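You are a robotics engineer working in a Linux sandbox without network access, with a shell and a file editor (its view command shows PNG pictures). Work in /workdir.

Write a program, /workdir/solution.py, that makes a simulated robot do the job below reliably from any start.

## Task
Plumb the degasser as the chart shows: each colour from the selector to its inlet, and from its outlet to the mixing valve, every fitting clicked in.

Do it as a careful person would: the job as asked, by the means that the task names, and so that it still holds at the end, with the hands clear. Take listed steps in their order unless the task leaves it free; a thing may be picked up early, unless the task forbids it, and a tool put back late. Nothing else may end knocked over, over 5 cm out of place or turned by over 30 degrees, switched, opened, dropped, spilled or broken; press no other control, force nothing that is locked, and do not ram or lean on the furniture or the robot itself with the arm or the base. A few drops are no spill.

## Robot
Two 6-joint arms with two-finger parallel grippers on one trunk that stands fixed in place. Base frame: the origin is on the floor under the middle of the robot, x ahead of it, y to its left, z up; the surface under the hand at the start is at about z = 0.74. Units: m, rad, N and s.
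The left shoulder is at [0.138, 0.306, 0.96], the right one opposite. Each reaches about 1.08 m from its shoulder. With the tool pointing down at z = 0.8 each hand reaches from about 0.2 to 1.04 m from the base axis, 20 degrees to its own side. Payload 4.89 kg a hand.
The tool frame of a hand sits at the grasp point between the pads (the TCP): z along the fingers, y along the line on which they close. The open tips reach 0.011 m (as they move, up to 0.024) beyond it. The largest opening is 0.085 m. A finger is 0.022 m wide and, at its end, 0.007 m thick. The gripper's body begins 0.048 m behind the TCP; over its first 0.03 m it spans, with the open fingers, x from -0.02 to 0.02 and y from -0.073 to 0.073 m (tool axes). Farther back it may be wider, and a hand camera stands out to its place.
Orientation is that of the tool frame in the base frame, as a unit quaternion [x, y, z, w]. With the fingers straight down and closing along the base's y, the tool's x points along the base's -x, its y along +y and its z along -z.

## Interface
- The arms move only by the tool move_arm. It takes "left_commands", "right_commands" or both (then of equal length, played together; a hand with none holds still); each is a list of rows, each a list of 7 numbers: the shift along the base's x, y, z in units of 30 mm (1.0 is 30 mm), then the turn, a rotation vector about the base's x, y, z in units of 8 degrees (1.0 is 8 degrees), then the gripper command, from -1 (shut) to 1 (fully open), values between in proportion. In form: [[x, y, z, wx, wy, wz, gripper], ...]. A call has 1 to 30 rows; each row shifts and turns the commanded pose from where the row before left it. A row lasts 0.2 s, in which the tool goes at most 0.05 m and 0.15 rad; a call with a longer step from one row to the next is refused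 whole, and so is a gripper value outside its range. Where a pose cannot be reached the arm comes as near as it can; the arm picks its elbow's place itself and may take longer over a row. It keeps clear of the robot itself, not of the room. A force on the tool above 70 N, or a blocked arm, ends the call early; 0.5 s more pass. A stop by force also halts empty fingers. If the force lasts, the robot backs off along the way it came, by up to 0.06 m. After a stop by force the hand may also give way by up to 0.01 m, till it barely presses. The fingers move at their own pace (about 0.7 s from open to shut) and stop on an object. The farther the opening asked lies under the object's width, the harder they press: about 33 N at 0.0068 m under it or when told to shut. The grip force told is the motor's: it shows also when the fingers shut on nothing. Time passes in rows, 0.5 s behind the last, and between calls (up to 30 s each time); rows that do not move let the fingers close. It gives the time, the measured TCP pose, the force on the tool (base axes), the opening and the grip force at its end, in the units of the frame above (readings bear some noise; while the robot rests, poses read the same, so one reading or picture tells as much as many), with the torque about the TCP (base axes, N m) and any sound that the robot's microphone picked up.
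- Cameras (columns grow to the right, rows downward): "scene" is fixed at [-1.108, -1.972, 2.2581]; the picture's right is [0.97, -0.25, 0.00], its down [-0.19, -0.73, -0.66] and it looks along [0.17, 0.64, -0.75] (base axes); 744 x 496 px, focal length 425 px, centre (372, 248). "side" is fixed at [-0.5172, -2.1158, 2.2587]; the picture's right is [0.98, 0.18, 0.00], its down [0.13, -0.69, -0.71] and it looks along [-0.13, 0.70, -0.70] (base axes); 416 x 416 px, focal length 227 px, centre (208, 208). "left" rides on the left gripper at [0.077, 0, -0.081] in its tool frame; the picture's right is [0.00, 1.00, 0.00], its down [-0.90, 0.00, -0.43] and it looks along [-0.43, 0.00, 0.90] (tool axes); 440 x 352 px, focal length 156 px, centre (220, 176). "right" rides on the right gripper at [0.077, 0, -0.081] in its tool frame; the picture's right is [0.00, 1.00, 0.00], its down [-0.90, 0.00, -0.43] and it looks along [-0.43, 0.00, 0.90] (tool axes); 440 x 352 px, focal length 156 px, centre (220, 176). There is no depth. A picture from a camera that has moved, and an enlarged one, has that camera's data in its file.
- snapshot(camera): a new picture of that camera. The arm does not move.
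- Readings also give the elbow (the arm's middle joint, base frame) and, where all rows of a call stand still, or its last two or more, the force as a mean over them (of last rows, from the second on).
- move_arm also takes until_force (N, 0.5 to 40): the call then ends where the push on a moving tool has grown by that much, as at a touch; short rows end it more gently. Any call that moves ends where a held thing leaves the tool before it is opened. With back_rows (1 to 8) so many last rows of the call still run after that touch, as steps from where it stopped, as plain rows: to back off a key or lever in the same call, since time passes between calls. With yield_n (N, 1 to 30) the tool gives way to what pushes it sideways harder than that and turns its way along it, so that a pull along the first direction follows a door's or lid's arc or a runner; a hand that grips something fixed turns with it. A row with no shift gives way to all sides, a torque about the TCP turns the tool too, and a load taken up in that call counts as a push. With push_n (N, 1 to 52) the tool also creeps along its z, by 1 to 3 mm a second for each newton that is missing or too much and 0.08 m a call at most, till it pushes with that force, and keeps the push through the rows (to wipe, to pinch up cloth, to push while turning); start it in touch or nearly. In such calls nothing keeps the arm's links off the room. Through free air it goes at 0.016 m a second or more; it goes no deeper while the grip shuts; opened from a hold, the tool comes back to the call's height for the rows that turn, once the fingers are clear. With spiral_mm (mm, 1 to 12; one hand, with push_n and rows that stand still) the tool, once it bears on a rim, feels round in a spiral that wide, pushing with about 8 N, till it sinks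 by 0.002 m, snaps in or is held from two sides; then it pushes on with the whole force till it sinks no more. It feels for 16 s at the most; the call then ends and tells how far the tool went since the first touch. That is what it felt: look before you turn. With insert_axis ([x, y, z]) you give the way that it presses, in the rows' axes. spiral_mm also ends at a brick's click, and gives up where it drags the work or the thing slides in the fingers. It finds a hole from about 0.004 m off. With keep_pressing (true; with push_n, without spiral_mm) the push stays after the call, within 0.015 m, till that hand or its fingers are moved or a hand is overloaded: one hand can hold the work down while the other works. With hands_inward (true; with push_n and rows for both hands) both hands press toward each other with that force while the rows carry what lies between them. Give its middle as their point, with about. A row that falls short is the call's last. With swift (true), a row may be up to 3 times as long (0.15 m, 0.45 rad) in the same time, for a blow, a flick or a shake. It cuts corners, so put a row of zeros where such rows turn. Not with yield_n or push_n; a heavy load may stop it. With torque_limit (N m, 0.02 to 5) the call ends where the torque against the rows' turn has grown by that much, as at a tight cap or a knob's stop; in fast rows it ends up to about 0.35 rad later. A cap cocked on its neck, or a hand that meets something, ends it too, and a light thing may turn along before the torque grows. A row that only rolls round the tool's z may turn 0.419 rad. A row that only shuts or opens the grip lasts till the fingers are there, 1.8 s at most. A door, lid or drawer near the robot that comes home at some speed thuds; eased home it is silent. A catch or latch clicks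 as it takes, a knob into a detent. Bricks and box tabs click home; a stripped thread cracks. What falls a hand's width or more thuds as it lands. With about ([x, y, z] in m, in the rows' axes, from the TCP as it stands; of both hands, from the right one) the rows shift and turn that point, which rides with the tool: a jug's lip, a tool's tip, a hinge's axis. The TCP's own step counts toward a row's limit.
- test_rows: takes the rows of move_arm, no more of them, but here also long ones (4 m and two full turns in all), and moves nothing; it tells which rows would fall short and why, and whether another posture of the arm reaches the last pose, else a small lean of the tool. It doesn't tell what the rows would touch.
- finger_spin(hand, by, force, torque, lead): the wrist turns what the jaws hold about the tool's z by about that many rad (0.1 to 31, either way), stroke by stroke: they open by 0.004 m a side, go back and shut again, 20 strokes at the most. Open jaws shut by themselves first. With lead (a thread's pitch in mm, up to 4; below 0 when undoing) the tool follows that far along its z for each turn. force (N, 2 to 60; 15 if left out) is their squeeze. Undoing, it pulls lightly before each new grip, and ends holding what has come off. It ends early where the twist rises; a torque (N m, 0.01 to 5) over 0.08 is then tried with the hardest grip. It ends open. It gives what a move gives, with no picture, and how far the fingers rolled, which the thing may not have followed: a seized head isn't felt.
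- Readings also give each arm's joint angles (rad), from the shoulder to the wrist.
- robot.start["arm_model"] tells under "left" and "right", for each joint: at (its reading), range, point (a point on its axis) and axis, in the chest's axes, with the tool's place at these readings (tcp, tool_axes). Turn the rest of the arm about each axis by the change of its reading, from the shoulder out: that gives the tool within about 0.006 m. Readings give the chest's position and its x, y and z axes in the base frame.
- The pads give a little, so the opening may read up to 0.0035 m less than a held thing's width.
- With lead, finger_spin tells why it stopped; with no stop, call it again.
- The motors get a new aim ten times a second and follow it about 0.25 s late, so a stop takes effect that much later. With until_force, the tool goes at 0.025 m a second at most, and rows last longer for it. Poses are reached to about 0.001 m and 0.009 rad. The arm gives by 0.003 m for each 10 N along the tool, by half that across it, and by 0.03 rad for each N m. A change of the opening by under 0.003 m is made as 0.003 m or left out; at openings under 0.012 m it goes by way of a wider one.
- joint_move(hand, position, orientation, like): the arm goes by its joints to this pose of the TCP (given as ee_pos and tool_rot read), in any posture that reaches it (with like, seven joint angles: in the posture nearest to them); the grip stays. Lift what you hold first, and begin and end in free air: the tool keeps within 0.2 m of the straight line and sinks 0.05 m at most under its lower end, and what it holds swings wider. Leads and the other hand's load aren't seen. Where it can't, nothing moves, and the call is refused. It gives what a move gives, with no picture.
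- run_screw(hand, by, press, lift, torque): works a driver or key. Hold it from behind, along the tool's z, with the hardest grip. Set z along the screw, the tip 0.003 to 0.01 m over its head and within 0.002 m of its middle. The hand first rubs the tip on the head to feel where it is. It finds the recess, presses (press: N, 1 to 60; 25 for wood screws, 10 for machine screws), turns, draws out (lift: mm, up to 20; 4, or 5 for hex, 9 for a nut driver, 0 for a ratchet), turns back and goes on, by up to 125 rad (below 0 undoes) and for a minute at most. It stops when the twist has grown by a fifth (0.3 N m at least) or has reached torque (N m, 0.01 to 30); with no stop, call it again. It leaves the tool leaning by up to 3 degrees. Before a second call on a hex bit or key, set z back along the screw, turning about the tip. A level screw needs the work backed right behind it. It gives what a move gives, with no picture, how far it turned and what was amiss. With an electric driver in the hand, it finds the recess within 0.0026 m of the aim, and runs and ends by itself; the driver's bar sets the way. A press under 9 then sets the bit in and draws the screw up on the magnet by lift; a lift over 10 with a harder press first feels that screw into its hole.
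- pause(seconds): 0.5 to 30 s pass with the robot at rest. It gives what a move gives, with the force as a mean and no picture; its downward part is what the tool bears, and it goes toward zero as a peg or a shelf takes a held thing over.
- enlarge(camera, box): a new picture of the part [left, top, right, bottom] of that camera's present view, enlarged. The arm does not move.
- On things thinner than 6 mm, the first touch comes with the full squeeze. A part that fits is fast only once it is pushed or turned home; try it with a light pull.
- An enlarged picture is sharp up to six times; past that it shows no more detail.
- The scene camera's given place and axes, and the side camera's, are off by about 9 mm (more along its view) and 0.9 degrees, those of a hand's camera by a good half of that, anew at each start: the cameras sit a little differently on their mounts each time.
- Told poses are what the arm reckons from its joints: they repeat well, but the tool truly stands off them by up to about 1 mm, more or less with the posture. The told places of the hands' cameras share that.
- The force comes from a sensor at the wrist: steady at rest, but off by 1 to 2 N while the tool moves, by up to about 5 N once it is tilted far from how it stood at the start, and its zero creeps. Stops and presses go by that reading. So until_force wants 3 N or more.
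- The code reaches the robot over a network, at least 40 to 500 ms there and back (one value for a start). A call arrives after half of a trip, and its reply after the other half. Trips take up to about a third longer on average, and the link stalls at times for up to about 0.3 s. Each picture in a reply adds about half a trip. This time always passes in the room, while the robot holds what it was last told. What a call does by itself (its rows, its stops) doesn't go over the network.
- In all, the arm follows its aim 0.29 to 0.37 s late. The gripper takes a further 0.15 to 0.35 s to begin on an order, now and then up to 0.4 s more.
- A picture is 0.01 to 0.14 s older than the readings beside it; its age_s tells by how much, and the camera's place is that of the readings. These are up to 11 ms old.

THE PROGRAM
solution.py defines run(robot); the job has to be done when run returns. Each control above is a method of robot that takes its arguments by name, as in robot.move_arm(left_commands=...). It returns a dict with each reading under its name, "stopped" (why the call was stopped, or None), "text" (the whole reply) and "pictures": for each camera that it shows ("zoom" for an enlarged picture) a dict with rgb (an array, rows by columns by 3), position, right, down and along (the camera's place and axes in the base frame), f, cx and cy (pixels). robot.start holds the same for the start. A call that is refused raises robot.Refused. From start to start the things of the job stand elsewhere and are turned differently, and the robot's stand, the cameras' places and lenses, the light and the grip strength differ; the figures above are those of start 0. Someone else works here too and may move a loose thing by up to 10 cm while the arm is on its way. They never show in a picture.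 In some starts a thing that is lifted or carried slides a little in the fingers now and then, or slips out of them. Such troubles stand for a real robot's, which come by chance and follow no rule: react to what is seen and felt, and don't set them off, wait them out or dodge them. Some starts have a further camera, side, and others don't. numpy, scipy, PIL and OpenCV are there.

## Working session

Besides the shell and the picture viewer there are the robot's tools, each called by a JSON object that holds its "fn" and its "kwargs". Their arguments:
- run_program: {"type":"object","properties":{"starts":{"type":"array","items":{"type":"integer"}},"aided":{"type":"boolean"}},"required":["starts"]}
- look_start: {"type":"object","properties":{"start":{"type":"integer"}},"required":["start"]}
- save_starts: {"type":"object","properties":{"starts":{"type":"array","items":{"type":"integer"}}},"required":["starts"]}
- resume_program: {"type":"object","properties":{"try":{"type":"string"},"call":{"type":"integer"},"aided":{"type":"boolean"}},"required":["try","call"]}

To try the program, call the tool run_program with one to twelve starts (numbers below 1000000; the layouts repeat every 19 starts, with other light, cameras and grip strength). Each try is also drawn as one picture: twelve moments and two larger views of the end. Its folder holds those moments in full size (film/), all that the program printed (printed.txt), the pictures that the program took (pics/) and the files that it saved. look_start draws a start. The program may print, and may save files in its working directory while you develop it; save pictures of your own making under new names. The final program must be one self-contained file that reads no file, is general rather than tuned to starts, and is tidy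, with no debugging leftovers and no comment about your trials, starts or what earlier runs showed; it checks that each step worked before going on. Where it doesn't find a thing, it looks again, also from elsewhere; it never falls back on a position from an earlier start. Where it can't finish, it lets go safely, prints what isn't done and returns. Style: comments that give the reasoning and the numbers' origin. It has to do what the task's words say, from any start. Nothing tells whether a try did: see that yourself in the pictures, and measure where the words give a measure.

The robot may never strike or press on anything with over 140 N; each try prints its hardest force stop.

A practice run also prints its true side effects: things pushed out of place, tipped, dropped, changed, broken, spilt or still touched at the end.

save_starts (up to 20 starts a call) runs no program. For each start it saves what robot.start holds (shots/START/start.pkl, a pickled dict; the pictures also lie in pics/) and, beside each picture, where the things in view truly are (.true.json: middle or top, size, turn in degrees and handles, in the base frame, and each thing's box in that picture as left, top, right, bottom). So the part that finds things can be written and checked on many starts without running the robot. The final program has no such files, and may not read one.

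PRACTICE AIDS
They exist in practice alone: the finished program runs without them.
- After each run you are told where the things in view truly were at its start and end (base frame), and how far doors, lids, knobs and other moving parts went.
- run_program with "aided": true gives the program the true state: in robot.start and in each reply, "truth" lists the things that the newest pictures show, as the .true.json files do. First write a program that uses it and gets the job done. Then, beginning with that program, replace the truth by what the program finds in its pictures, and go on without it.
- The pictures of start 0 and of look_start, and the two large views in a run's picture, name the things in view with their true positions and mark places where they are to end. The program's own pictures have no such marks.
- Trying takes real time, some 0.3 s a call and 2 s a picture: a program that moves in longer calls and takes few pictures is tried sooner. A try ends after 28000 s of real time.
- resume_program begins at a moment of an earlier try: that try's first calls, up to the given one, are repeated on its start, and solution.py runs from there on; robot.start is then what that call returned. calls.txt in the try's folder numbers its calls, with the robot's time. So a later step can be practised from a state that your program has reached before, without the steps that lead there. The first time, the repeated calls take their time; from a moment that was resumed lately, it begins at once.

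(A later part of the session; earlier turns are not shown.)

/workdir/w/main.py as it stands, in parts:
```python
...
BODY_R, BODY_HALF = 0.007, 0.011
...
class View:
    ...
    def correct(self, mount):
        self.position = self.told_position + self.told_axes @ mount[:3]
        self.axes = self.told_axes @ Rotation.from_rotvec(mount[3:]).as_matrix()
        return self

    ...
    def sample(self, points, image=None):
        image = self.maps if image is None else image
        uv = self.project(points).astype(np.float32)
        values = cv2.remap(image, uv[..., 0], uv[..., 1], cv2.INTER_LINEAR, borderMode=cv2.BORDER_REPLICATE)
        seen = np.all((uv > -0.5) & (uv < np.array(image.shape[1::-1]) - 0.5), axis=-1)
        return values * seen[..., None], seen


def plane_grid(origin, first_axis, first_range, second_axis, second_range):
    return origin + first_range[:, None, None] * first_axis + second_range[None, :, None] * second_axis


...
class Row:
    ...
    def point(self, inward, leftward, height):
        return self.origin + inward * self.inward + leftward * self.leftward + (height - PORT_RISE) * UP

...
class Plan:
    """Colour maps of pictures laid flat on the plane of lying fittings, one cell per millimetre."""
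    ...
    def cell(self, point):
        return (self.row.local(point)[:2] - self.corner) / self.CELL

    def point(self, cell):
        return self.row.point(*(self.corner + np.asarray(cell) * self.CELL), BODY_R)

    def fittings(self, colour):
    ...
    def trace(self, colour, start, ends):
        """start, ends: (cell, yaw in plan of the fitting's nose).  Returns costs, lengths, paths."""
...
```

{"fn": "run_program", "kwargs": {"starts": [0,2,3,5,8,9,10,11,12,14,15,17], "aided": true}}

```text
start 0: the program ran to its end; ended at 26 s after 19 calls; force stops 0; side effects: none; picture: runs/009_start0/film.png
truly, at the start (base frame, m): red tube middle [0.396, 0.298, 0.743]; red fitting middle [0.506, 0.358, 0.747], turned 106.0 degrees; red fitting middle [0.521, 0.307, 0.747], turned 106.0 degrees; yellow tube middle [0.356, 0.162, 0.744]; yellow fitting middle [0.457, 0.236, 0.747], turned 109.0 degrees; yellow fitting middle [0.48, 0.187, 0.747], turned 115.0 degrees; blue tube middle [0.367, 0.476, 0.743]; blue fitting middle [0.492, 0.482, 0.747], turned 80.0 degrees; blue fitting middle [0.483, 0.429, 0.747], turned 80.0 degrees; red tube middle [0.364, -0.163, 0.743]; red fitting middle [0.458, -0.08, 0.747], turned 119.0 degrees; red fitting middle [0.484, -0.128, 0.747], turned 119.0 degrees; yellow tube middle [0.382, 0.141, 0.743]; yellow fitting middle [0.508, 0.137, 0.747], turned 74.0 degrees; yellow fitting middle [0.493, 0.086, 0.747], turned 79.0 degrees; blue tube middle [0.392, 0.031, 0.743]
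truly, at the end (base frame, m): red tube middle [0.396, 0.298, 0.743]; red fitting middle [0.506, 0.358, 0.747], turned 106.0 degrees; red fitting middle [0.521, 0.307, 0.747], turned 106.0 degrees; yellow tube middle [0.356, 0.162, 0.744]; yellow fitting middle [0.457, 0.236, 0.747], turned 109.0 degrees; yellow fitting middle [0.48, 0.187, 0.747], turned 115.0 degrees; blue tube middle [0.367, 0.476, 0.743]; blue fitting middle [0.492, 0.482, 0.747], turned 80.0 degrees; blue fitting middle [0.483, 0.429, 0.747], turned 80.0 degrees; red tube middle [0.364, -0.163, 0.743]; red fitting middle [0.458, -0.08, 0.747], turned 119.0 degrees; red fitting middle [0.484, -0.128, 0.747], turned 119.0 degrees; yellow tube middle [0.382, 0.141, 0.743]; yellow fitting middle [0.508, 0.137, 0.747], turned 74.0 degrees; yellow fitting middle [0.493, 0.086, 0.747], turned 79.0 degrees; blue tube middle [0.392, 0.031, 0.743]
cal [ 6 28  6] 0.06628192542177658
[0.5733 0.1703 0.7887] -0.08 [[-0.1, 0.1], [0.0, 0.0], [0.1, 0.0]]
[4, 4, 4]
grip 23.6 26.1
real 29 cpu 2

start 2: the program ran to its end; ended at 25 s after 19 calls; force stops 0; side effects: none; picture: runs/009_start2/film.png
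truly, at the start (base frame, m): red tube middle [0.394, 0.164, 0.743]; red fitting middle [0.518, 0.177, 0.747], turned 84.0 degrees; red fitting middle [0.512, 0.124, 0.747], turned 84.0 degrees; yellow tube middle [0.5, 0.134, 0.743]; yellow fitting middle [0.617, 0.179, 0.747], turned 98.0 degrees; yellow fitting middle [0.625, 0.125, 0.747], turned 98.0 degrees; blue tube middle [0.394, 0.312, 0.743]; blue fitting middle [0.517, 0.338, 0.747], turned 90.0 degrees; blue fitting middle [0.517, 0.284, 0.747], turned 90.0 degrees; red tube middle [0.42, -0.206, 0.743]; red fitting middle [0.538, -0.176, 0.747], turned 96.0 degrees; red fitting middle [0.545, -0.223, 0.747], turned 99.0 degrees; yellow tube middle [0.432, -0.003, 0.743]; yellow fitting middle [0.545, 0.051, 0.747], turned 103.0 degrees; yellow fitting middle [0.557, -0.002, 0.747], turned 103.0 degrees; blue tube middle [0.504, -0.169, 0.743]
truly, at the end (base frame, m): red tube middle [0.394, 0.164, 0.743]; red fitting middle [0.518, 0.177, 0.747], turned 84.0 degrees; red fitting middle [0.512, 0.124, 0.747], turned 84.0 degrees; yellow tube middle [0.5, 0.134, 0.743]; yellow fitting middle [0.617, 0.179, 0.747], turned 98.0 degrees; yellow fitting middle [0.625, 0.125, 0.747], turned 98.0 degrees; blue tube middle [0.394, 0.312, 0.743]; blue fitting middle [0.517, 0.338, 0.747], turned 90.0 degrees; blue fitting middle [0.517, 0.284, 0.747], turned 90.0 degrees; red tube middle [0.42, -0.206, 0.743]; red fitting middle [0.538, -0.176, 0.747], turned 96.0 degrees; red fitting middle [0.545, -0.223, 0.747], turned 99.0 degrees; yellow tube middle [0.432, -0.003, 0.743]; yellow fitting middle [0.545, 0.051, 0.747], turned 103.0 degrees; yellow fitting middle [0.557, -0.002, 0.747], turned 103.0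 degrees; blue tube middle [0.504, -0.169, 0.743]
cal [ 6 28  6] 0.10192893258508208
[0.6732 0.0695 0.7896] -0.13 [[0.1, 0.2], [0.0, 0.0], [0.1, -0.2]]
[5, 4, 4]
grip 31.1 24.8
real 27 cpu 2

start 3: the program ran to its end; ended at 28 s after 19 calls; force stops 0; side effects: none; picture: runs/009_start3/film.png
truly, at the start (base frame, m): red tube middle [0.418, 0.241, 0.743]; red fitting middle [0.543, 0.249, 0.747], turned 81.0 degrees; red fitting middle [0.535, 0.196, 0.747], turned 81.0 degrees; yellow tube middle [0.387, 0.096, 0.744]; yellow fitting middle [0.495, 0.152, 0.747], turned 99.0 degrees; yellow fitting middle [0.516, 0.099, 0.747], turned 105.0 degrees; blue tube middle [0.416, 0.322, 0.743]; blue fitting middle [0.535, 0.362, 0.747], turned 96.0 degrees; blue fitting middle [0.541, 0.308, 0.747], turned 96.0 degrees; red tube middle [0.416, -0.165, 0.743]; red fitting middle [0.543, -0.168, 0.747], turned 75.0 degrees; red fitting middle [0.528, -0.22, 0.747], turned 75.0 degrees; yellow tube middle [0.419, 0.063, 0.743]; yellow fitting middle [0.542, 0.038, 0.747], turned 65.0 degrees; yellow fitting middle [0.519, -0.011, 0.747], turned 68.0 degrees; blue tube middle [0.378, -0.089, 0.743]
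truly, at the end (base frame, m): red tube middle [0.418, 0.241, 0.743]; red fitting middle [0.543, 0.249, 0.747], turned 81.0 degrees; red fitting middle [0.535, 0.196, 0.747], turned 81.0 degrees; yellow tube middle [0.387, 0.096, 0.744]; yellow fitting middle [0.495, 0.152, 0.747], turned 99.0 degrees; yellow fitting middle [0.516, 0.099, 0.747], turned 105.0 degrees; blue tube middle [0.416, 0.322, 0.743]; blue fitting middle [0.535, 0.362, 0.747], turned 96.0 degrees; blue fitting middle [0.541, 0.308, 0.747], turned 96.0 degrees; red tube middle [0.416, -0.165, 0.743]; red fitting middle [0.543, -0.168, 0.747], turned 75.0 degrees; red fitting middle [0.528, -0.22, 0.747], turned 75.0 degrees; yellow tube middle [0.419, 0.063, 0.743]; yellow fitting middle [0.542, 0.038, 0.747], turned 65.0 degrees; yellow fitting middle [0.519, -0.011, 0.747], turned 68.0 degrees; blue tube middle [0.378, -0.089, 0.743]
cal [ 6 28  6] 0.0644037623414988
[0.6231 0.0709 0.7885] -0.05 [[-0.0, 0.2], [0.0, 0.0], [0.1, -0.0]]
[4, 4, 4]
grip 26.9 28.1
real 28 cpu 2

start 5: the program ran to its end; ended at 30 s after 19 calls; force stops 0; side effects: none; picture: runs/009_start5/film.png
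truly, at the start (base frame, m): red tube middle [0.365, 0.239, 0.743]; red fitting middle [0.49, 0.247, 0.747], turned 81.0 degrees; red fitting middle [0.482, 0.194, 0.747], turned 81.0 degrees; yellow tube middle [0.361, 0.128, 0.743]; yellow fitting middle [0.482, 0.159, 0.747], turned 92.0 degrees; yellow fitting middle [0.484, 0.105, 0.747], turned 92.0 degrees; blue tube middle [0.414, 0.41, 0.743]; blue fitting middle [0.537, 0.385, 0.747], turned 66.0 degrees; blue fitting middle [0.515, 0.335, 0.747], turned 66.0 degrees; red tube middle [0.37, -0.156, 0.743]; red fitting middle [0.495, -0.169, 0.747], turned 71.0 degrees; red fitting middle [0.478, -0.221, 0.747], turned 71.0 degrees; yellow tube middle [0.353, 0.031, 0.743]; yellow fitting middle [0.479, 0.059, 0.747], turned 96.0 degrees; yellow fitting middle [0.471, 0.004, 0.747], turned 90.0 degrees; blue tube middle [0.367, -0.05, 0.743]
truly, at the end (base frame, m): red tube middle [0.365, 0.239, 0.743]; red fitting middle [0.49, 0.247, 0.747], turned 81.0 degrees; red fitting middle [0.482, 0.194, 0.747], turned 81.0 degrees; yellow tube middle [0.361, 0.128, 0.743]; yellow fitting middle [0.482, 0.159, 0.747], turned 92.0 degrees; yellow fitting middle [0.484, 0.105, 0.747], turned 92.0 degrees; blue tube middle [0.414, 0.41, 0.743]; blue fitting middle [0.537, 0.385, 0.747], turned 66.0 degrees; blue fitting middle [0.515, 0.335, 0.747], turned 66.0 degrees; red tube middle [0.37, -0.156, 0.743]; red fitting middle [0.495, -0.169, 0.747], turned 71.0 degrees; red fitting middle [0.478, -0.221, 0.747], turned 71.0 degrees; yellow tube middle [0.353, 0.031, 0.743]; yellow fitting middle [0.479, 0.059, 0.747], turned 96.0 degrees; yellow fitting middle [0.471, 0.004, 0.747], turned 90.0 degrees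; blue tube middle [0.367, -0.05, 0.743]
cal [ 6 28  6] 0.05305100394934768
[0.5727 0.0703 0.7884] 0.01 [[-0.0, -0.3], [0.0, 0.0], [-0.0, 0.2]]
[4, 4, 4]
grip 16.9 29.9
real 28 cpu 2

start 8: the program ran to its end; ended at 23 s after 19 calls; force stops 0; side effects: none; picture: runs/009_start8/film.png
truly, at the start (base frame, m): red tube middle [0.549, 0.191, 0.744]; red fitting middle [0.661, 0.244, 0.747], turned 105.0 degrees; red fitting middle [0.677, 0.19, 0.747], turned 99.0 degrees; yellow tube middle [0.559, 0.179, 0.743]; yellow fitting middle [0.675, 0.133, 0.747], turned 57.0 degrees; yellow fitting middle [0.647, 0.089, 0.747], turned 60.0 degrees; blue tube middle [0.53, 0.402, 0.743]; blue fitting middle [0.655, 0.391, 0.747], turned 73.0 degrees; blue fitting middle [0.638, 0.339, 0.747], turned 73.0 degrees; red tube middle [0.492, -0.228, 0.743]; red fitting middle [0.61, -0.185, 0.747], turned 98.0 degrees; red fitting middle [0.617, -0.238, 0.747], turned 98.0 degrees; yellow tube middle [0.527, -0.038, 0.744]; yellow fitting middle [0.626, 0.037, 0.747], turned 109.0 degrees; yellow fitting middle [0.65, -0.012, 0.747], turned 111.0 degrees; blue tube middle [0.543, -0.068, 0.744]
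truly, at the end (base frame, m): red tube middle [0.549, 0.191, 0.744]; red fitting middle [0.661, 0.244, 0.747], turned 105.0 degrees; red fitting middle [0.677, 0.19, 0.747], turned 99.0 degrees; yellow tube middle [0.559, 0.179, 0.743]; yellow fitting middle [0.675, 0.133, 0.747], turned 57.0 degrees; yellow fitting middle [0.647, 0.089, 0.747], turned 60.0 degrees; blue tube middle [0.53, 0.402, 0.743]; blue fitting middle [0.655, 0.391, 0.747], turned 73.0 degrees; blue fitting middle [0.638, 0.339, 0.747], turned 73.0 degrees; red tube middle [0.492, -0.228, 0.743]; red fitting middle [0.61, -0.185, 0.747], turned 98.0 degrees; red fitting middle [0.617, -0.238, 0.747], turned 98.0 degrees; yellow tube middle [0.527, -0.038, 0.744]; yellow fitting middle [0.626, 0.037, 0.747], turned 109.0 degrees; yellow fitting middle [0.65, -0.012, 0.747], turned 111.0 degrees; blue tube middle [0.543, -0.068, 0.744]
cal [ 6 28  6] 0.07449038492069349
[0.7219 0.0695 0.7879] -0.0 [[-0.1, 0.4], [0.0, 0.0], [-0.2, -0.4]]
[4, 4, 4]
grip 30.1 23.4
real 26 cpu 2

start 9: the program ran to its end; ended at 33 s after 19 calls; force stops 0; side effects: none; picture: runs/009_start9/film.png
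truly, at the start (base frame, m): red tube middle [0.436, 0.217, 0.744]; red fitting middle [0.531, 0.301, 0.747], turned 118.0 degrees; red fitting middle [0.556, 0.252, 0.747], turned 118.0 degrees; yellow tube middle [0.508, 0.19, 0.743]; yellow fitting middle [0.633, 0.196, 0.747], turned 80.0 degrees; yellow fitting middle [0.624, 0.142, 0.747], turned 80.0 degrees; blue tube middle [0.477, 0.409, 0.743]; blue fitting middle [0.598, 0.44, 0.747], turned 92.0 degrees; blue fitting middle [0.6, 0.386, 0.747], turned 92.0 degrees; red tube middle [0.465, -0.175, 0.743]; red fitting middle [0.578, -0.119, 0.747], turned 104.0 degrees; red fitting middle [0.591, -0.172, 0.747], turned 104.0 degrees; yellow tube middle [0.454, 0.057, 0.743]; yellow fitting middle [0.571, 0.102, 0.747], turned 98.0 degrees; yellow fitting middle [0.579, 0.049, 0.747], turned 98.0 degrees; blue tube middle [0.422, -0.015, 0.743]
truly, at the end (base frame, m): red tube middle [0.436, 0.217, 0.744]; red fitting middle [0.531, 0.301, 0.747], turned 118.0 degrees; red fitting middle [0.556, 0.252, 0.747], turned 118.0 degrees; yellow tube middle [0.508, 0.19, 0.743]; yellow fitting middle [0.633, 0.196, 0.747], turned 80.0 degrees; yellow fitting middle [0.624, 0.142, 0.747], turned 80.0 degrees; blue tube middle [0.477, 0.409, 0.743]; blue fitting middle [0.598, 0.44, 0.747], turned 92.0 degrees; blue fitting middle [0.6, 0.386, 0.747], turned 92.0 degrees; red tube middle [0.465, -0.175, 0.743]; red fitting middle [0.578, -0.119, 0.747], turned 104.0 degrees; red fitting middle [0.591, -0.172, 0.747], turned 104.0 degrees; yellow tube middle [0.454, 0.057, 0.743]; yellow fitting middle [0.571, 0.102, 0.747], turned 98.0 degrees; yellow fitting middle [0.579, 0.049, 0.747], turned 98.0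 degrees; blue tube middle [0.422, -0.015, 0.743]
cal [ 6 28  6] 0.0968606052724681
[0.672  0.1206 0.7885] 0.13 [[0.0, -0.1], [0.0, 0.0], [0.0, 0.2]]
[4, 4, 5]
grip 28.1 32.3
real 32 cpu 2

start 10: the program ran to its end; ended at 27 s after 19 calls; force stops 0; side effects: none; picture: runs/009_start10/film.png
truly, at the start (base frame, m): red tube middle [0.453, 0.257, 0.743]; red fitting middle [0.579, 0.25, 0.747], turned 81.0 degrees; red fitting middle [0.564, 0.199, 0.747], turned 75.0 degrees; yellow tube middle [0.492, 0.125, 0.743]; yellow fitting middle [0.617, 0.135, 0.747], turned 82.0 degrees; yellow fitting middle [0.61, 0.082, 0.747], turned 82.0 degrees; blue tube middle [0.481, 0.301, 0.743]; blue fitting middle [0.593, 0.358, 0.747], turned 106.0 degrees; blue fitting middle [0.607, 0.307, 0.747], turned 104.0 degrees; red tube middle [0.466, -0.181, 0.743]; red fitting middle [0.592, -0.184, 0.747], turned 76.0 degrees; red fitting middle [0.579, -0.236, 0.747], turned 76.0 degrees; yellow tube middle [0.513, 0.005, 0.743]; yellow fitting middle [0.636, 0.03, 0.747], turned 89.0 degrees; yellow fitting middle [0.635, -0.024, 0.747], turned 89.0 degrees; blue tube middle [0.395, -0.034, 0.743]
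truly, at the end (base frame, m): red tube middle [0.453, 0.257, 0.743]; red fitting middle [0.579, 0.25, 0.747], turned 81.0 degrees; red fitting middle [0.564, 0.199, 0.747], turned 75.0 degrees; yellow tube middle [0.492, 0.125, 0.743]; yellow fitting middle [0.617, 0.135, 0.747], turned 82.0 degrees; yellow fitting middle [0.61, 0.082, 0.747], turned 82.0 degrees; blue tube middle [0.481, 0.301, 0.743]; blue fitting middle [0.593, 0.358, 0.747], turned 106.0 degrees; blue fitting middle [0.607, 0.307, 0.747], turned 104.0 degrees; red tube middle [0.466, -0.181, 0.743]; red fitting middle [0.592, -0.184, 0.747], turned 76.0 degrees; red fitting middle [0.579, -0.236, 0.747], turned 76.0 degrees; yellow tube middle [0.513, 0.005, 0.743]; yellow fitting middle [0.636, 0.03, 0.747], turned 89.0 degrees; yellow fitting middle [0.635, -0.024, 0.747], turned 89.0 degrees; blue tube middle [0.395, -0.034, 0.743]
cal [ 6 28  6] 0.09875756908613198
[0.6737 0.07   0.7888] 0.11 [[0.0, 0.0], [0.0, 0.0], [-0.1, 0.1]]
[4, 4, 6]
grip 28.0 27.1
real 28 cpu 2

start 11: the program ran to its end; ended at 33 s after 19 calls; force stops 0; side effects: none; picture: runs/009_start11/film.png
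truly, at the start (base frame, m): red tube middle [0.378, 0.22, 0.745]; red fitting middle [0.467, 0.305, 0.747], turned 115.0 degrees; red fitting middle [0.498, 0.261, 0.747], turned 120.0 degrees; yellow tube middle [0.405, 0.191, 0.743]; yellow fitting middle [0.531, 0.197, 0.747], turned 80.0 degrees; yellow fitting middle [0.52, 0.143, 0.747], turned 83.0 degrees; blue tube middle [0.372, 0.41, 0.743]; blue fitting middle [0.496, 0.429, 0.747], turned 87.0 degrees; blue fitting middle [0.493, 0.375, 0.747], turned 87.0 degrees; red tube middle [0.323, -0.128, 0.744]; red fitting middle [0.449, -0.12, 0.747], turned 83.0 degrees; red fitting middle [0.439, -0.174, 0.747], turned 83.0 degrees; yellow tube middle [0.37, 0.057, 0.743]; yellow fitting middle [0.49, 0.096, 0.747], turned 96.0 degrees; yellow fitting middle [0.495, 0.042, 0.747], turned 96.0 degrees; blue tube middle [0.383, -0.113, 0.743]
truly, at the end (base frame, m): red tube middle [0.378, 0.22, 0.745]; red fitting middle [0.467, 0.305, 0.747], turned 115.0 degrees; red fitting middle [0.498, 0.261, 0.747], turned 120.0 degrees; yellow tube middle [0.405, 0.191, 0.743]; yellow fitting middle [0.531, 0.197, 0.747], turned 80.0 degrees; yellow fitting middle [0.52, 0.143, 0.747], turned 83.0 degrees; blue tube middle [0.372, 0.41, 0.743]; blue fitting middle [0.496, 0.429, 0.747], turned 87.0 degrees; blue fitting middle [0.493, 0.375, 0.747], turned 87.0 degrees; red tube middle [0.323, -0.128, 0.744]; red fitting middle [0.449, -0.12, 0.747], turned 83.0 degrees; red fitting middle [0.439, -0.174, 0.747], turned 83.0 degrees; yellow tube middle [0.37, 0.057, 0.743]; yellow fitting middle [0.49, 0.096, 0.747], turned 96.0 degrees; yellow fitting middle [0.495, 0.042, 0.747], turned 96.0 degrees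; blue tube middle [0.383, -0.113, 0.743]
cal [ 6 28  6] 0.0870077441550734
[0.5716 0.1211 0.7878] 0.04 [[-0.1, 0.0], [0.0, 0.0], [-0.1, -0.1]]
[4, 4, 4]
grip 22.6 32.5
real 29 cpu 2

start 12: the program ran to its end; ended at 29 s after 19 calls; force stops 0; side effects: none; picture: runs/009_start12/film.png
truly, at the start (base frame, m): red tube middle [0.509, 0.239, 0.743]; red fitting middle [0.632, 0.266, 0.747], turned 91.0 degrees; red fitting middle [0.631, 0.211, 0.747], turned 86.0 degrees; yellow tube middle [0.492, 0.18, 0.743]; yellow fitting middle [0.615, 0.159, 0.747], turned 71.0 degrees; yellow fitting middle [0.595, 0.109, 0.747], turned 68.0 degrees; blue tube middle [0.51, 0.399, 0.743]; blue fitting middle [0.633, 0.374, 0.747], turned 66.0 degrees; blue fitting middle [0.611, 0.325, 0.747], turned 66.0 degrees; red tube middle [0.465, -0.175, 0.743]; red fitting middle [0.59, -0.161, 0.747], turned 84.0 degrees; red fitting middle [0.585, -0.214, 0.747], turned 84.0 degrees; yellow tube middle [0.554, 0.059, 0.743]; yellow fitting middle [0.668, 0.11, 0.747], turned 102.0 degrees; yellow fitting middle [0.679, 0.058, 0.747], turned 102.0 degrees; blue tube middle [0.56, -0.114, 0.743]
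truly, at the end (base frame, m): red tube middle [0.509, 0.239, 0.743]; red fitting middle [0.632, 0.266, 0.747], turned 91.0 degrees; red fitting middle [0.631, 0.211, 0.747], turned 86.0 degrees; yellow tube middle [0.492, 0.18, 0.743]; yellow fitting middle [0.615, 0.159, 0.747], turned 71.0 degrees; yellow fitting middle [0.595, 0.109, 0.747], turned 68.0 degrees; blue tube middle [0.51, 0.399, 0.743]; blue fitting middle [0.633, 0.374, 0.747], turned 66.0 degrees; blue fitting middle [0.611, 0.325, 0.747], turned 66.0 degrees; red tube middle [0.465, -0.175, 0.743]; red fitting middle [0.59, -0.161, 0.747], turned 84.0 degrees; red fitting middle [0.585, -0.214, 0.747], turned 84.0 degrees; yellow tube middle [0.554, 0.059, 0.743]; yellow fitting middle [0.668, 0.11, 0.747], turned 102.0 degrees; yellow fitting middle [0.679, 0.058, 0.747], turned 102.0 degrees; blue tube middle [0.56, -0.114, 0.743]
cal [ 6 28  6] 0.08022633661153122
[0.7232 0.0691 0.7895] -0.06 [[0.1, 0.2], [0.0, 0.0], [0.0, -0.3]]
[4, 4, 4]
grip 24.6 29.2
real 31 cpu 2

start 14: the program ran to its end; ended at 28 s after 19 calls; force stops 0; side effects: none; picture: runs/009_start14/film.png
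truly, at the start (base frame, m): red tube middle [0.309, 0.241, 0.743]; red fitting middle [0.428, 0.28, 0.747], turned 96.0 degrees; red fitting middle [0.434, 0.227, 0.747], turned 96.0 degrees; yellow tube middle [0.411, 0.212, 0.743]; yellow fitting middle [0.532, 0.247, 0.747], turned 93.0 degrees; yellow fitting middle [0.535, 0.193, 0.747], turned 93.0 degrees; blue tube middle [0.372, 0.382, 0.743]; blue fitting middle [0.495, 0.406, 0.747], turned 89.0 degrees; blue fitting middle [0.494, 0.352, 0.747], turned 89.0 degrees; red tube middle [0.351, -0.201, 0.743]; red fitting middle [0.443, -0.116, 0.747], turned 121.0 degrees; red fitting middle [0.47, -0.163, 0.747], turned 121.0 degrees; yellow tube middle [0.371, 0.029, 0.744]; yellow fitting middle [0.47, 0.111, 0.747], turned 120.0 degrees; yellow fitting middle [0.489, 0.063, 0.747], turned 121.0 degrees; blue tube middle [0.41, 0.047, 0.743]
truly, at the end (base frame, m): red tube middle [0.309, 0.241, 0.743]; red fitting middle [0.428, 0.28, 0.747], turned 96.0 degrees; red fitting middle [0.434, 0.227, 0.747], turned 96.0 degrees; yellow tube middle [0.411, 0.212, 0.743]; yellow fitting middle [0.532, 0.247, 0.747], turned 93.0 degrees; yellow fitting middle [0.535, 0.193, 0.747], turned 93.0 degrees; blue tube middle [0.372, 0.382, 0.743]; blue fitting middle [0.495, 0.406, 0.747], turned 89.0 degrees; blue fitting middle [0.494, 0.352, 0.747], turned 89.0 degrees; red tube middle [0.351, -0.201, 0.743]; red fitting middle [0.443, -0.116, 0.747], turned 121.0 degrees; red fitting middle [0.47, -0.163, 0.747], turned 121.0 degrees; yellow tube middle [0.371, 0.029, 0.744]; yellow fitting middle [0.47, 0.111, 0.747], turned 120.0 degrees; yellow fitting middle [0.489, 0.063, 0.747], turned 121.0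 degrees; blue tube middle [0.41, 0.047, 0.743]
cal [ 6 28  6] 0.06721740601656734
[0.5723 0.1202 0.7891] 0.04 [[0.2, 0.1], [0.0, 0.0], [0.0, -0.0]]
[4, 4, 4]
grip 24.9 27.8
real 28 cpu 2

start 15: the program ran to its end; ended at 30 s after 19 calls; force stops 0; side effects: none; picture: runs/009_start15/film.png
truly, at the start (base frame, m): red tube middle [0.46, 0.209, 0.743]; red fitting middle [0.58, 0.251, 0.747], turned 98.0 degrees; red fitting middle [0.583, 0.198, 0.747], turned 90.0 degrees; yellow tube middle [0.478, 0.141, 0.744]; yellow fitting middle [0.602, 0.152, 0.747], turned 87.0 degrees; yellow fitting middle [0.596, 0.099, 0.747], turned 84.0 degrees; blue tube middle [0.495, 0.439, 0.743]; blue fitting middle [0.608, 0.386, 0.747], turned 53.0 degrees; blue fitting middle [0.576, 0.343, 0.747], turned 53.0 degrees; red tube middle [0.455, -0.144, 0.745]; red fitting middle [0.58, -0.167, 0.747], turned 70.0 degrees; red fitting middle [0.556, -0.216, 0.747], turned 66.0 degrees; yellow tube middle [0.469, -0.05, 0.744]; yellow fitting middle [0.565, 0.03, 0.747], turned 118.0 degrees; yellow fitting middle [0.591, -0.018, 0.747], turned 117.0 degrees; blue tube middle [0.465, -0.103, 0.744]
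truly, at the end (base frame, m): red tube middle [0.46, 0.209, 0.743]; red fitting middle [0.58, 0.251, 0.747], turned 98.0 degrees; red fitting middle [0.583, 0.198, 0.747], turned 90.0 degrees; yellow tube middle [0.478, 0.141, 0.744]; yellow fitting middle [0.602, 0.152, 0.747], turned 87.0 degrees; yellow fitting middle [0.596, 0.099, 0.747], turned 84.0 degrees; blue tube middle [0.495, 0.439, 0.743]; blue fitting middle [0.608, 0.386, 0.747], turned 53.0 degrees; blue fitting middle [0.576, 0.343, 0.747], turned 53.0 degrees; red tube middle [0.455, -0.144, 0.745]; red fitting middle [0.58, -0.167, 0.747], turned 70.0 degrees; red fitting middle [0.556, -0.216, 0.747], turned 66.0 degrees; yellow tube middle [0.469, -0.05, 0.744]; yellow fitting middle [0.565, 0.03, 0.747], turned 118.0 degrees; yellow fitting middle [0.591, -0.018, 0.747], turned 117.0 degrees; blue tube middle [0.465, -0.103, 0.744]
cal [ 6 28  6] 0.05066217987007349
[0.6734 0.0695 0.7883] 0.06 [[-0.0, 0.0], [0.0, 0.0], [-0.1, -0.2]]
[4, 4, 4]
grip 26.9 30.0
real 30 cpu 2

start 17: the program ran to its end; ended at 31 s after 19 calls; force stops 0; side effects: none; picture: runs/009_start17/film.png
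truly, at the start (base frame, m): red tube middle [0.442, 0.144, 0.743]; red fitting middle [0.528, 0.235, 0.747], turned 120.0 degrees; red fitting middle [0.558, 0.189, 0.747], turned 123.0 degrees; yellow tube middle [0.407, 0.131, 0.744]; yellow fitting middle [0.533, 0.138, 0.747], turned 87.0 degrees; yellow fitting middle [0.523, 0.089, 0.747], turned 81.0 degrees; blue tube middle [0.453, 0.333, 0.743]; blue fitting middle [0.563, 0.394, 0.747], turned 107.0 degrees; blue fitting middle [0.578, 0.343, 0.747], turned 107.0 degrees; red tube middle [0.453, -0.147, 0.743]; red fitting middle [0.576, -0.162, 0.747], turned 75.0 degrees; red fitting middle [0.56, -0.212, 0.747], turned 72.0 degrees; yellow tube middle [0.403, 0.006, 0.743]; yellow fitting middle [0.522, 0.046, 0.747], turned 96.0 degrees; yellow fitting middle [0.527, -0.007, 0.747], turned 96.0 degrees; blue tube middle [0.427, -0.1, 0.743]
truly, at the end (base frame, m): red tube middle [0.442, 0.144, 0.743]; red fitting middle [0.528, 0.235, 0.747], turned 120.0 degrees; red fitting middle [0.558, 0.189, 0.747], turned 123.0 degrees; yellow tube middle [0.407, 0.131, 0.744]; yellow fitting middle [0.533, 0.138, 0.747], turned 87.0 degrees; yellow fitting middle [0.523, 0.089, 0.747], turned 81.0 degrees; blue tube middle [0.453, 0.333, 0.743]; blue fitting middle [0.563, 0.394, 0.747], turned 107.0 degrees; blue fitting middle [0.578, 0.343, 0.747], turned 107.0 degrees; red tube middle [0.453, -0.147, 0.743]; red fitting middle [0.576, -0.162, 0.747], turned 75.0 degrees; red fitting middle [0.56, -0.212, 0.747], turned 72.0 degrees; yellow tube middle [0.403, 0.006, 0.743]; yellow fitting middle [0.522, 0.046, 0.747], turned 96.0 degrees; yellow fitting middle [0.527, -0.007, 0.747], turned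 96.0 degrees; blue tube middle [0.427, -0.1, 0.743]
cal [ 6 28  6] 0.075583383515891
[0.6234 0.0699 0.7881] -0.01 [[-0.0, -0.1], [0.0, 0.0], [-0.2, -0.0]]
[4, 4, 4]
grip 26.2 30.9
real 30 cpu 2
```

```bash
cd /workdir && cat > w/off.py <<'E'
import sys,pickle,numpy as np,cv2,time
sys.path.insert(0,'/workdir/w')
from main import *
def load(run):
    L=pickle.load(open(f'/workdir/runs/{run}/log.pkl','rb'))
    d,mount,bal=pickle.load(open(f'/workdir/runs/{run}/cal.pkl','rb'))
    return L,Row(**d),mount,bal
def pictures(L): return [(i,list(r['pictures'].values())[0],r) for i,(n,k,r) in enumerate(L) if n in('snapshot','enlarge')]
def ortho_rgb(views,row,ir,lr,cell=0.001,h=BODY_R):
    grid=plane_grid(row.point(0,0,h),row.inward,np.arange(*ir,cell),row.leftward,np.arange(*lr,cell))
    s=[v.sample(grid,v.rgb.astype(np.float32)) for v in views]
    c=sum(x[1].astype(np.float32) for x in s)
    return np.ascontiguousarray((sum(x[0] for x in s)/np.maximum(c,1)[...,None]).astype(np.uint8)[...,::-1])
E
cat > w/d2.py <<'E'
from off import *
ims=[]
for s in (0,2,3,5,8,9,10,11,12,14,15,17):
    L,row,mount,bal=load(f'009_start{s}')
    P=pictures(L)[-2:]
    views=[View(p,bal).correct(mount) for _,p,_ in P]
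    ir,lr=(-0.44,-0.006),(-0.5,0.49)
    plan=Plan(views,row,ir,lr)
    im=ortho_rgb(views,row,ir,lr)
    t=time.time()
    for c in range(3):
        F=plan.fittings(c)
        F.sort(key=lambda f:-f.centre[1])
        for f in F:
            a=plan.cell(f.centre)[::-1].astype(int);b=plan.cell(f.centre+0.03*f.axis)[::-1].astype(int)
            cv2.line(im,tuple(map(int,a)),tuple(map(int,b)),(255,255,255),1); cv2.putText(im,'%.2f'%f.quality,tuple(map(int,b+[-12,12])),0,0.4,(0,0,0),1)
        if c==1:
            for f in (F[0],F[-1]):
                others=[g for g in F if g is not f]
                res=plan.trace(c,(plan.cell(f.tail),f.yaw-row.yaw),[(plan.cell(g.tail),g.yaw-row.yaw) for g in others])
                print(s,[(round(r[0],1),round(r[1],3)) for r in res],end=' | ')
                r=min(res,key=lambda r:r[0])
                cv2.polylines(im,[r[2][:,::-1].astype(np.int32)],False,(255,0,255),1)
    print(round(time.time()-t,1))
    ims.append(im[::-1,::-1] if 0 else im)
for k in range(2):
    cv2.imwrite(f'/tmp/a{k}.png',np.vstack([np.hstack(ims[6*k+2*i:6*k+2*i+2]) for i in range(3)]))
E
cd w && python3 d2.py
```

```text
0 [(np.float64(21.3), 0.42), (np.float64(25.7), 0.445), (np.float64(22.7), 0.425)] | 0 [(np.float64(22.7), 0.425), (np.float64(26.6), 0.44), (np.float64(45.2), 0.455)] | 1.5
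2 [(np.float64(31.9), 0.42), (np.float64(161.8), 0.335), (np.float64(555.3), 0.38)] | 2 [(np.float64(312.5), 0.52), (np.float64(98.9), 0.52), (np.float64(33.5), 0.42)] | 1.4
3 [(np.float64(10.9), 0.42), (np.float64(17.0), 0.45), (np.float64(13.9), 0.43)] | 3 [(np.float64(13.4), 0.43), (np.float64(20.6), 0.455), (np.float64(37.6), 0.49)] | 1.4
5 [(np.float64(10.8), 0.42), (np.float64(53.5), 0.42), (np.float64(357.4), 0.42)] | 5 [(np.float64(158.6), 0.52), (np.float64(70.3), 0.435), (np.float64(11.5), 0.42)] | 1.4
8 [(np.float64(22.2), 0.42), (np.float64(107.9), 0.52), (np.float64(173.5), 0.52)] | 8 [(np.float64(180.2), 0.515), (np.float64(80.9), 0.5), (np.float64(27.4), 0.42)] | 1.3
9 [(np.float64(22.3), 0.42), (np.float64(100.3), 0.39), (np.float64(441.9), 0.405)] | 9 [(np.float64(173.9), 0.515), (np.float64(51.6), 0.495), (np.float64(20.4), 0.42)] | 1.3
10 [(np.float64(22.4), 0.42), (np.float64(71.8), 0.495), (np.float64(178.4), 0.515)] | 10 [(np.float64(462.4), 0.41), (np.float64(99.6), 0.41), (np.float64(27.7), 0.425)] | 1.4
11 [(np.float64(28.1), 0.425), (np.float64(95.6), 0.405), (np.float64(473.1), 0.405)] | 11 [(np.float64(175.3), 0.515), (np.float64(69.0), 0.49), (np.float64(29.3), 0.42)] | 1.3
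12 [(np.float64(43.1), 0.485), (np.float64(21.5), 0.415), (np.float64(113.2), 0.495)] | 12 [(np.float64(126.8), 0.4), (np.float64(34.3), 0.425), (np.float64(55.1), 0.415)] | 1.2
14 [(np.float64(17.2), 0.425), (np.float64(240.0), 0.38), (np.float64(743.9), 0.385)] | 14 [(np.float64(314.6), 0.52), (np.float64(86.6), 0.52), (np.float64(18.6), 0.42)] | 1.2
15 [(np.float64(9.0), 0.42), (np.float64(230.8), 0.415), (np.float64(585.8), 0.51)] | 15 [(np.float64(211.7), 0.52), (np.float64(71.5), 0.51), (np.float64(13.1), 0.42)] | 1.3
17 [(np.float64(22.1), 0.42), (np.float64(74.9), 0.425), (np.float64(169.1), 0.51)] | 17 [(np.float64(142.3), 0.505), (np.float64(82.0), 0.43), (np.float64(31.5), 0.42)] | 1.3
```

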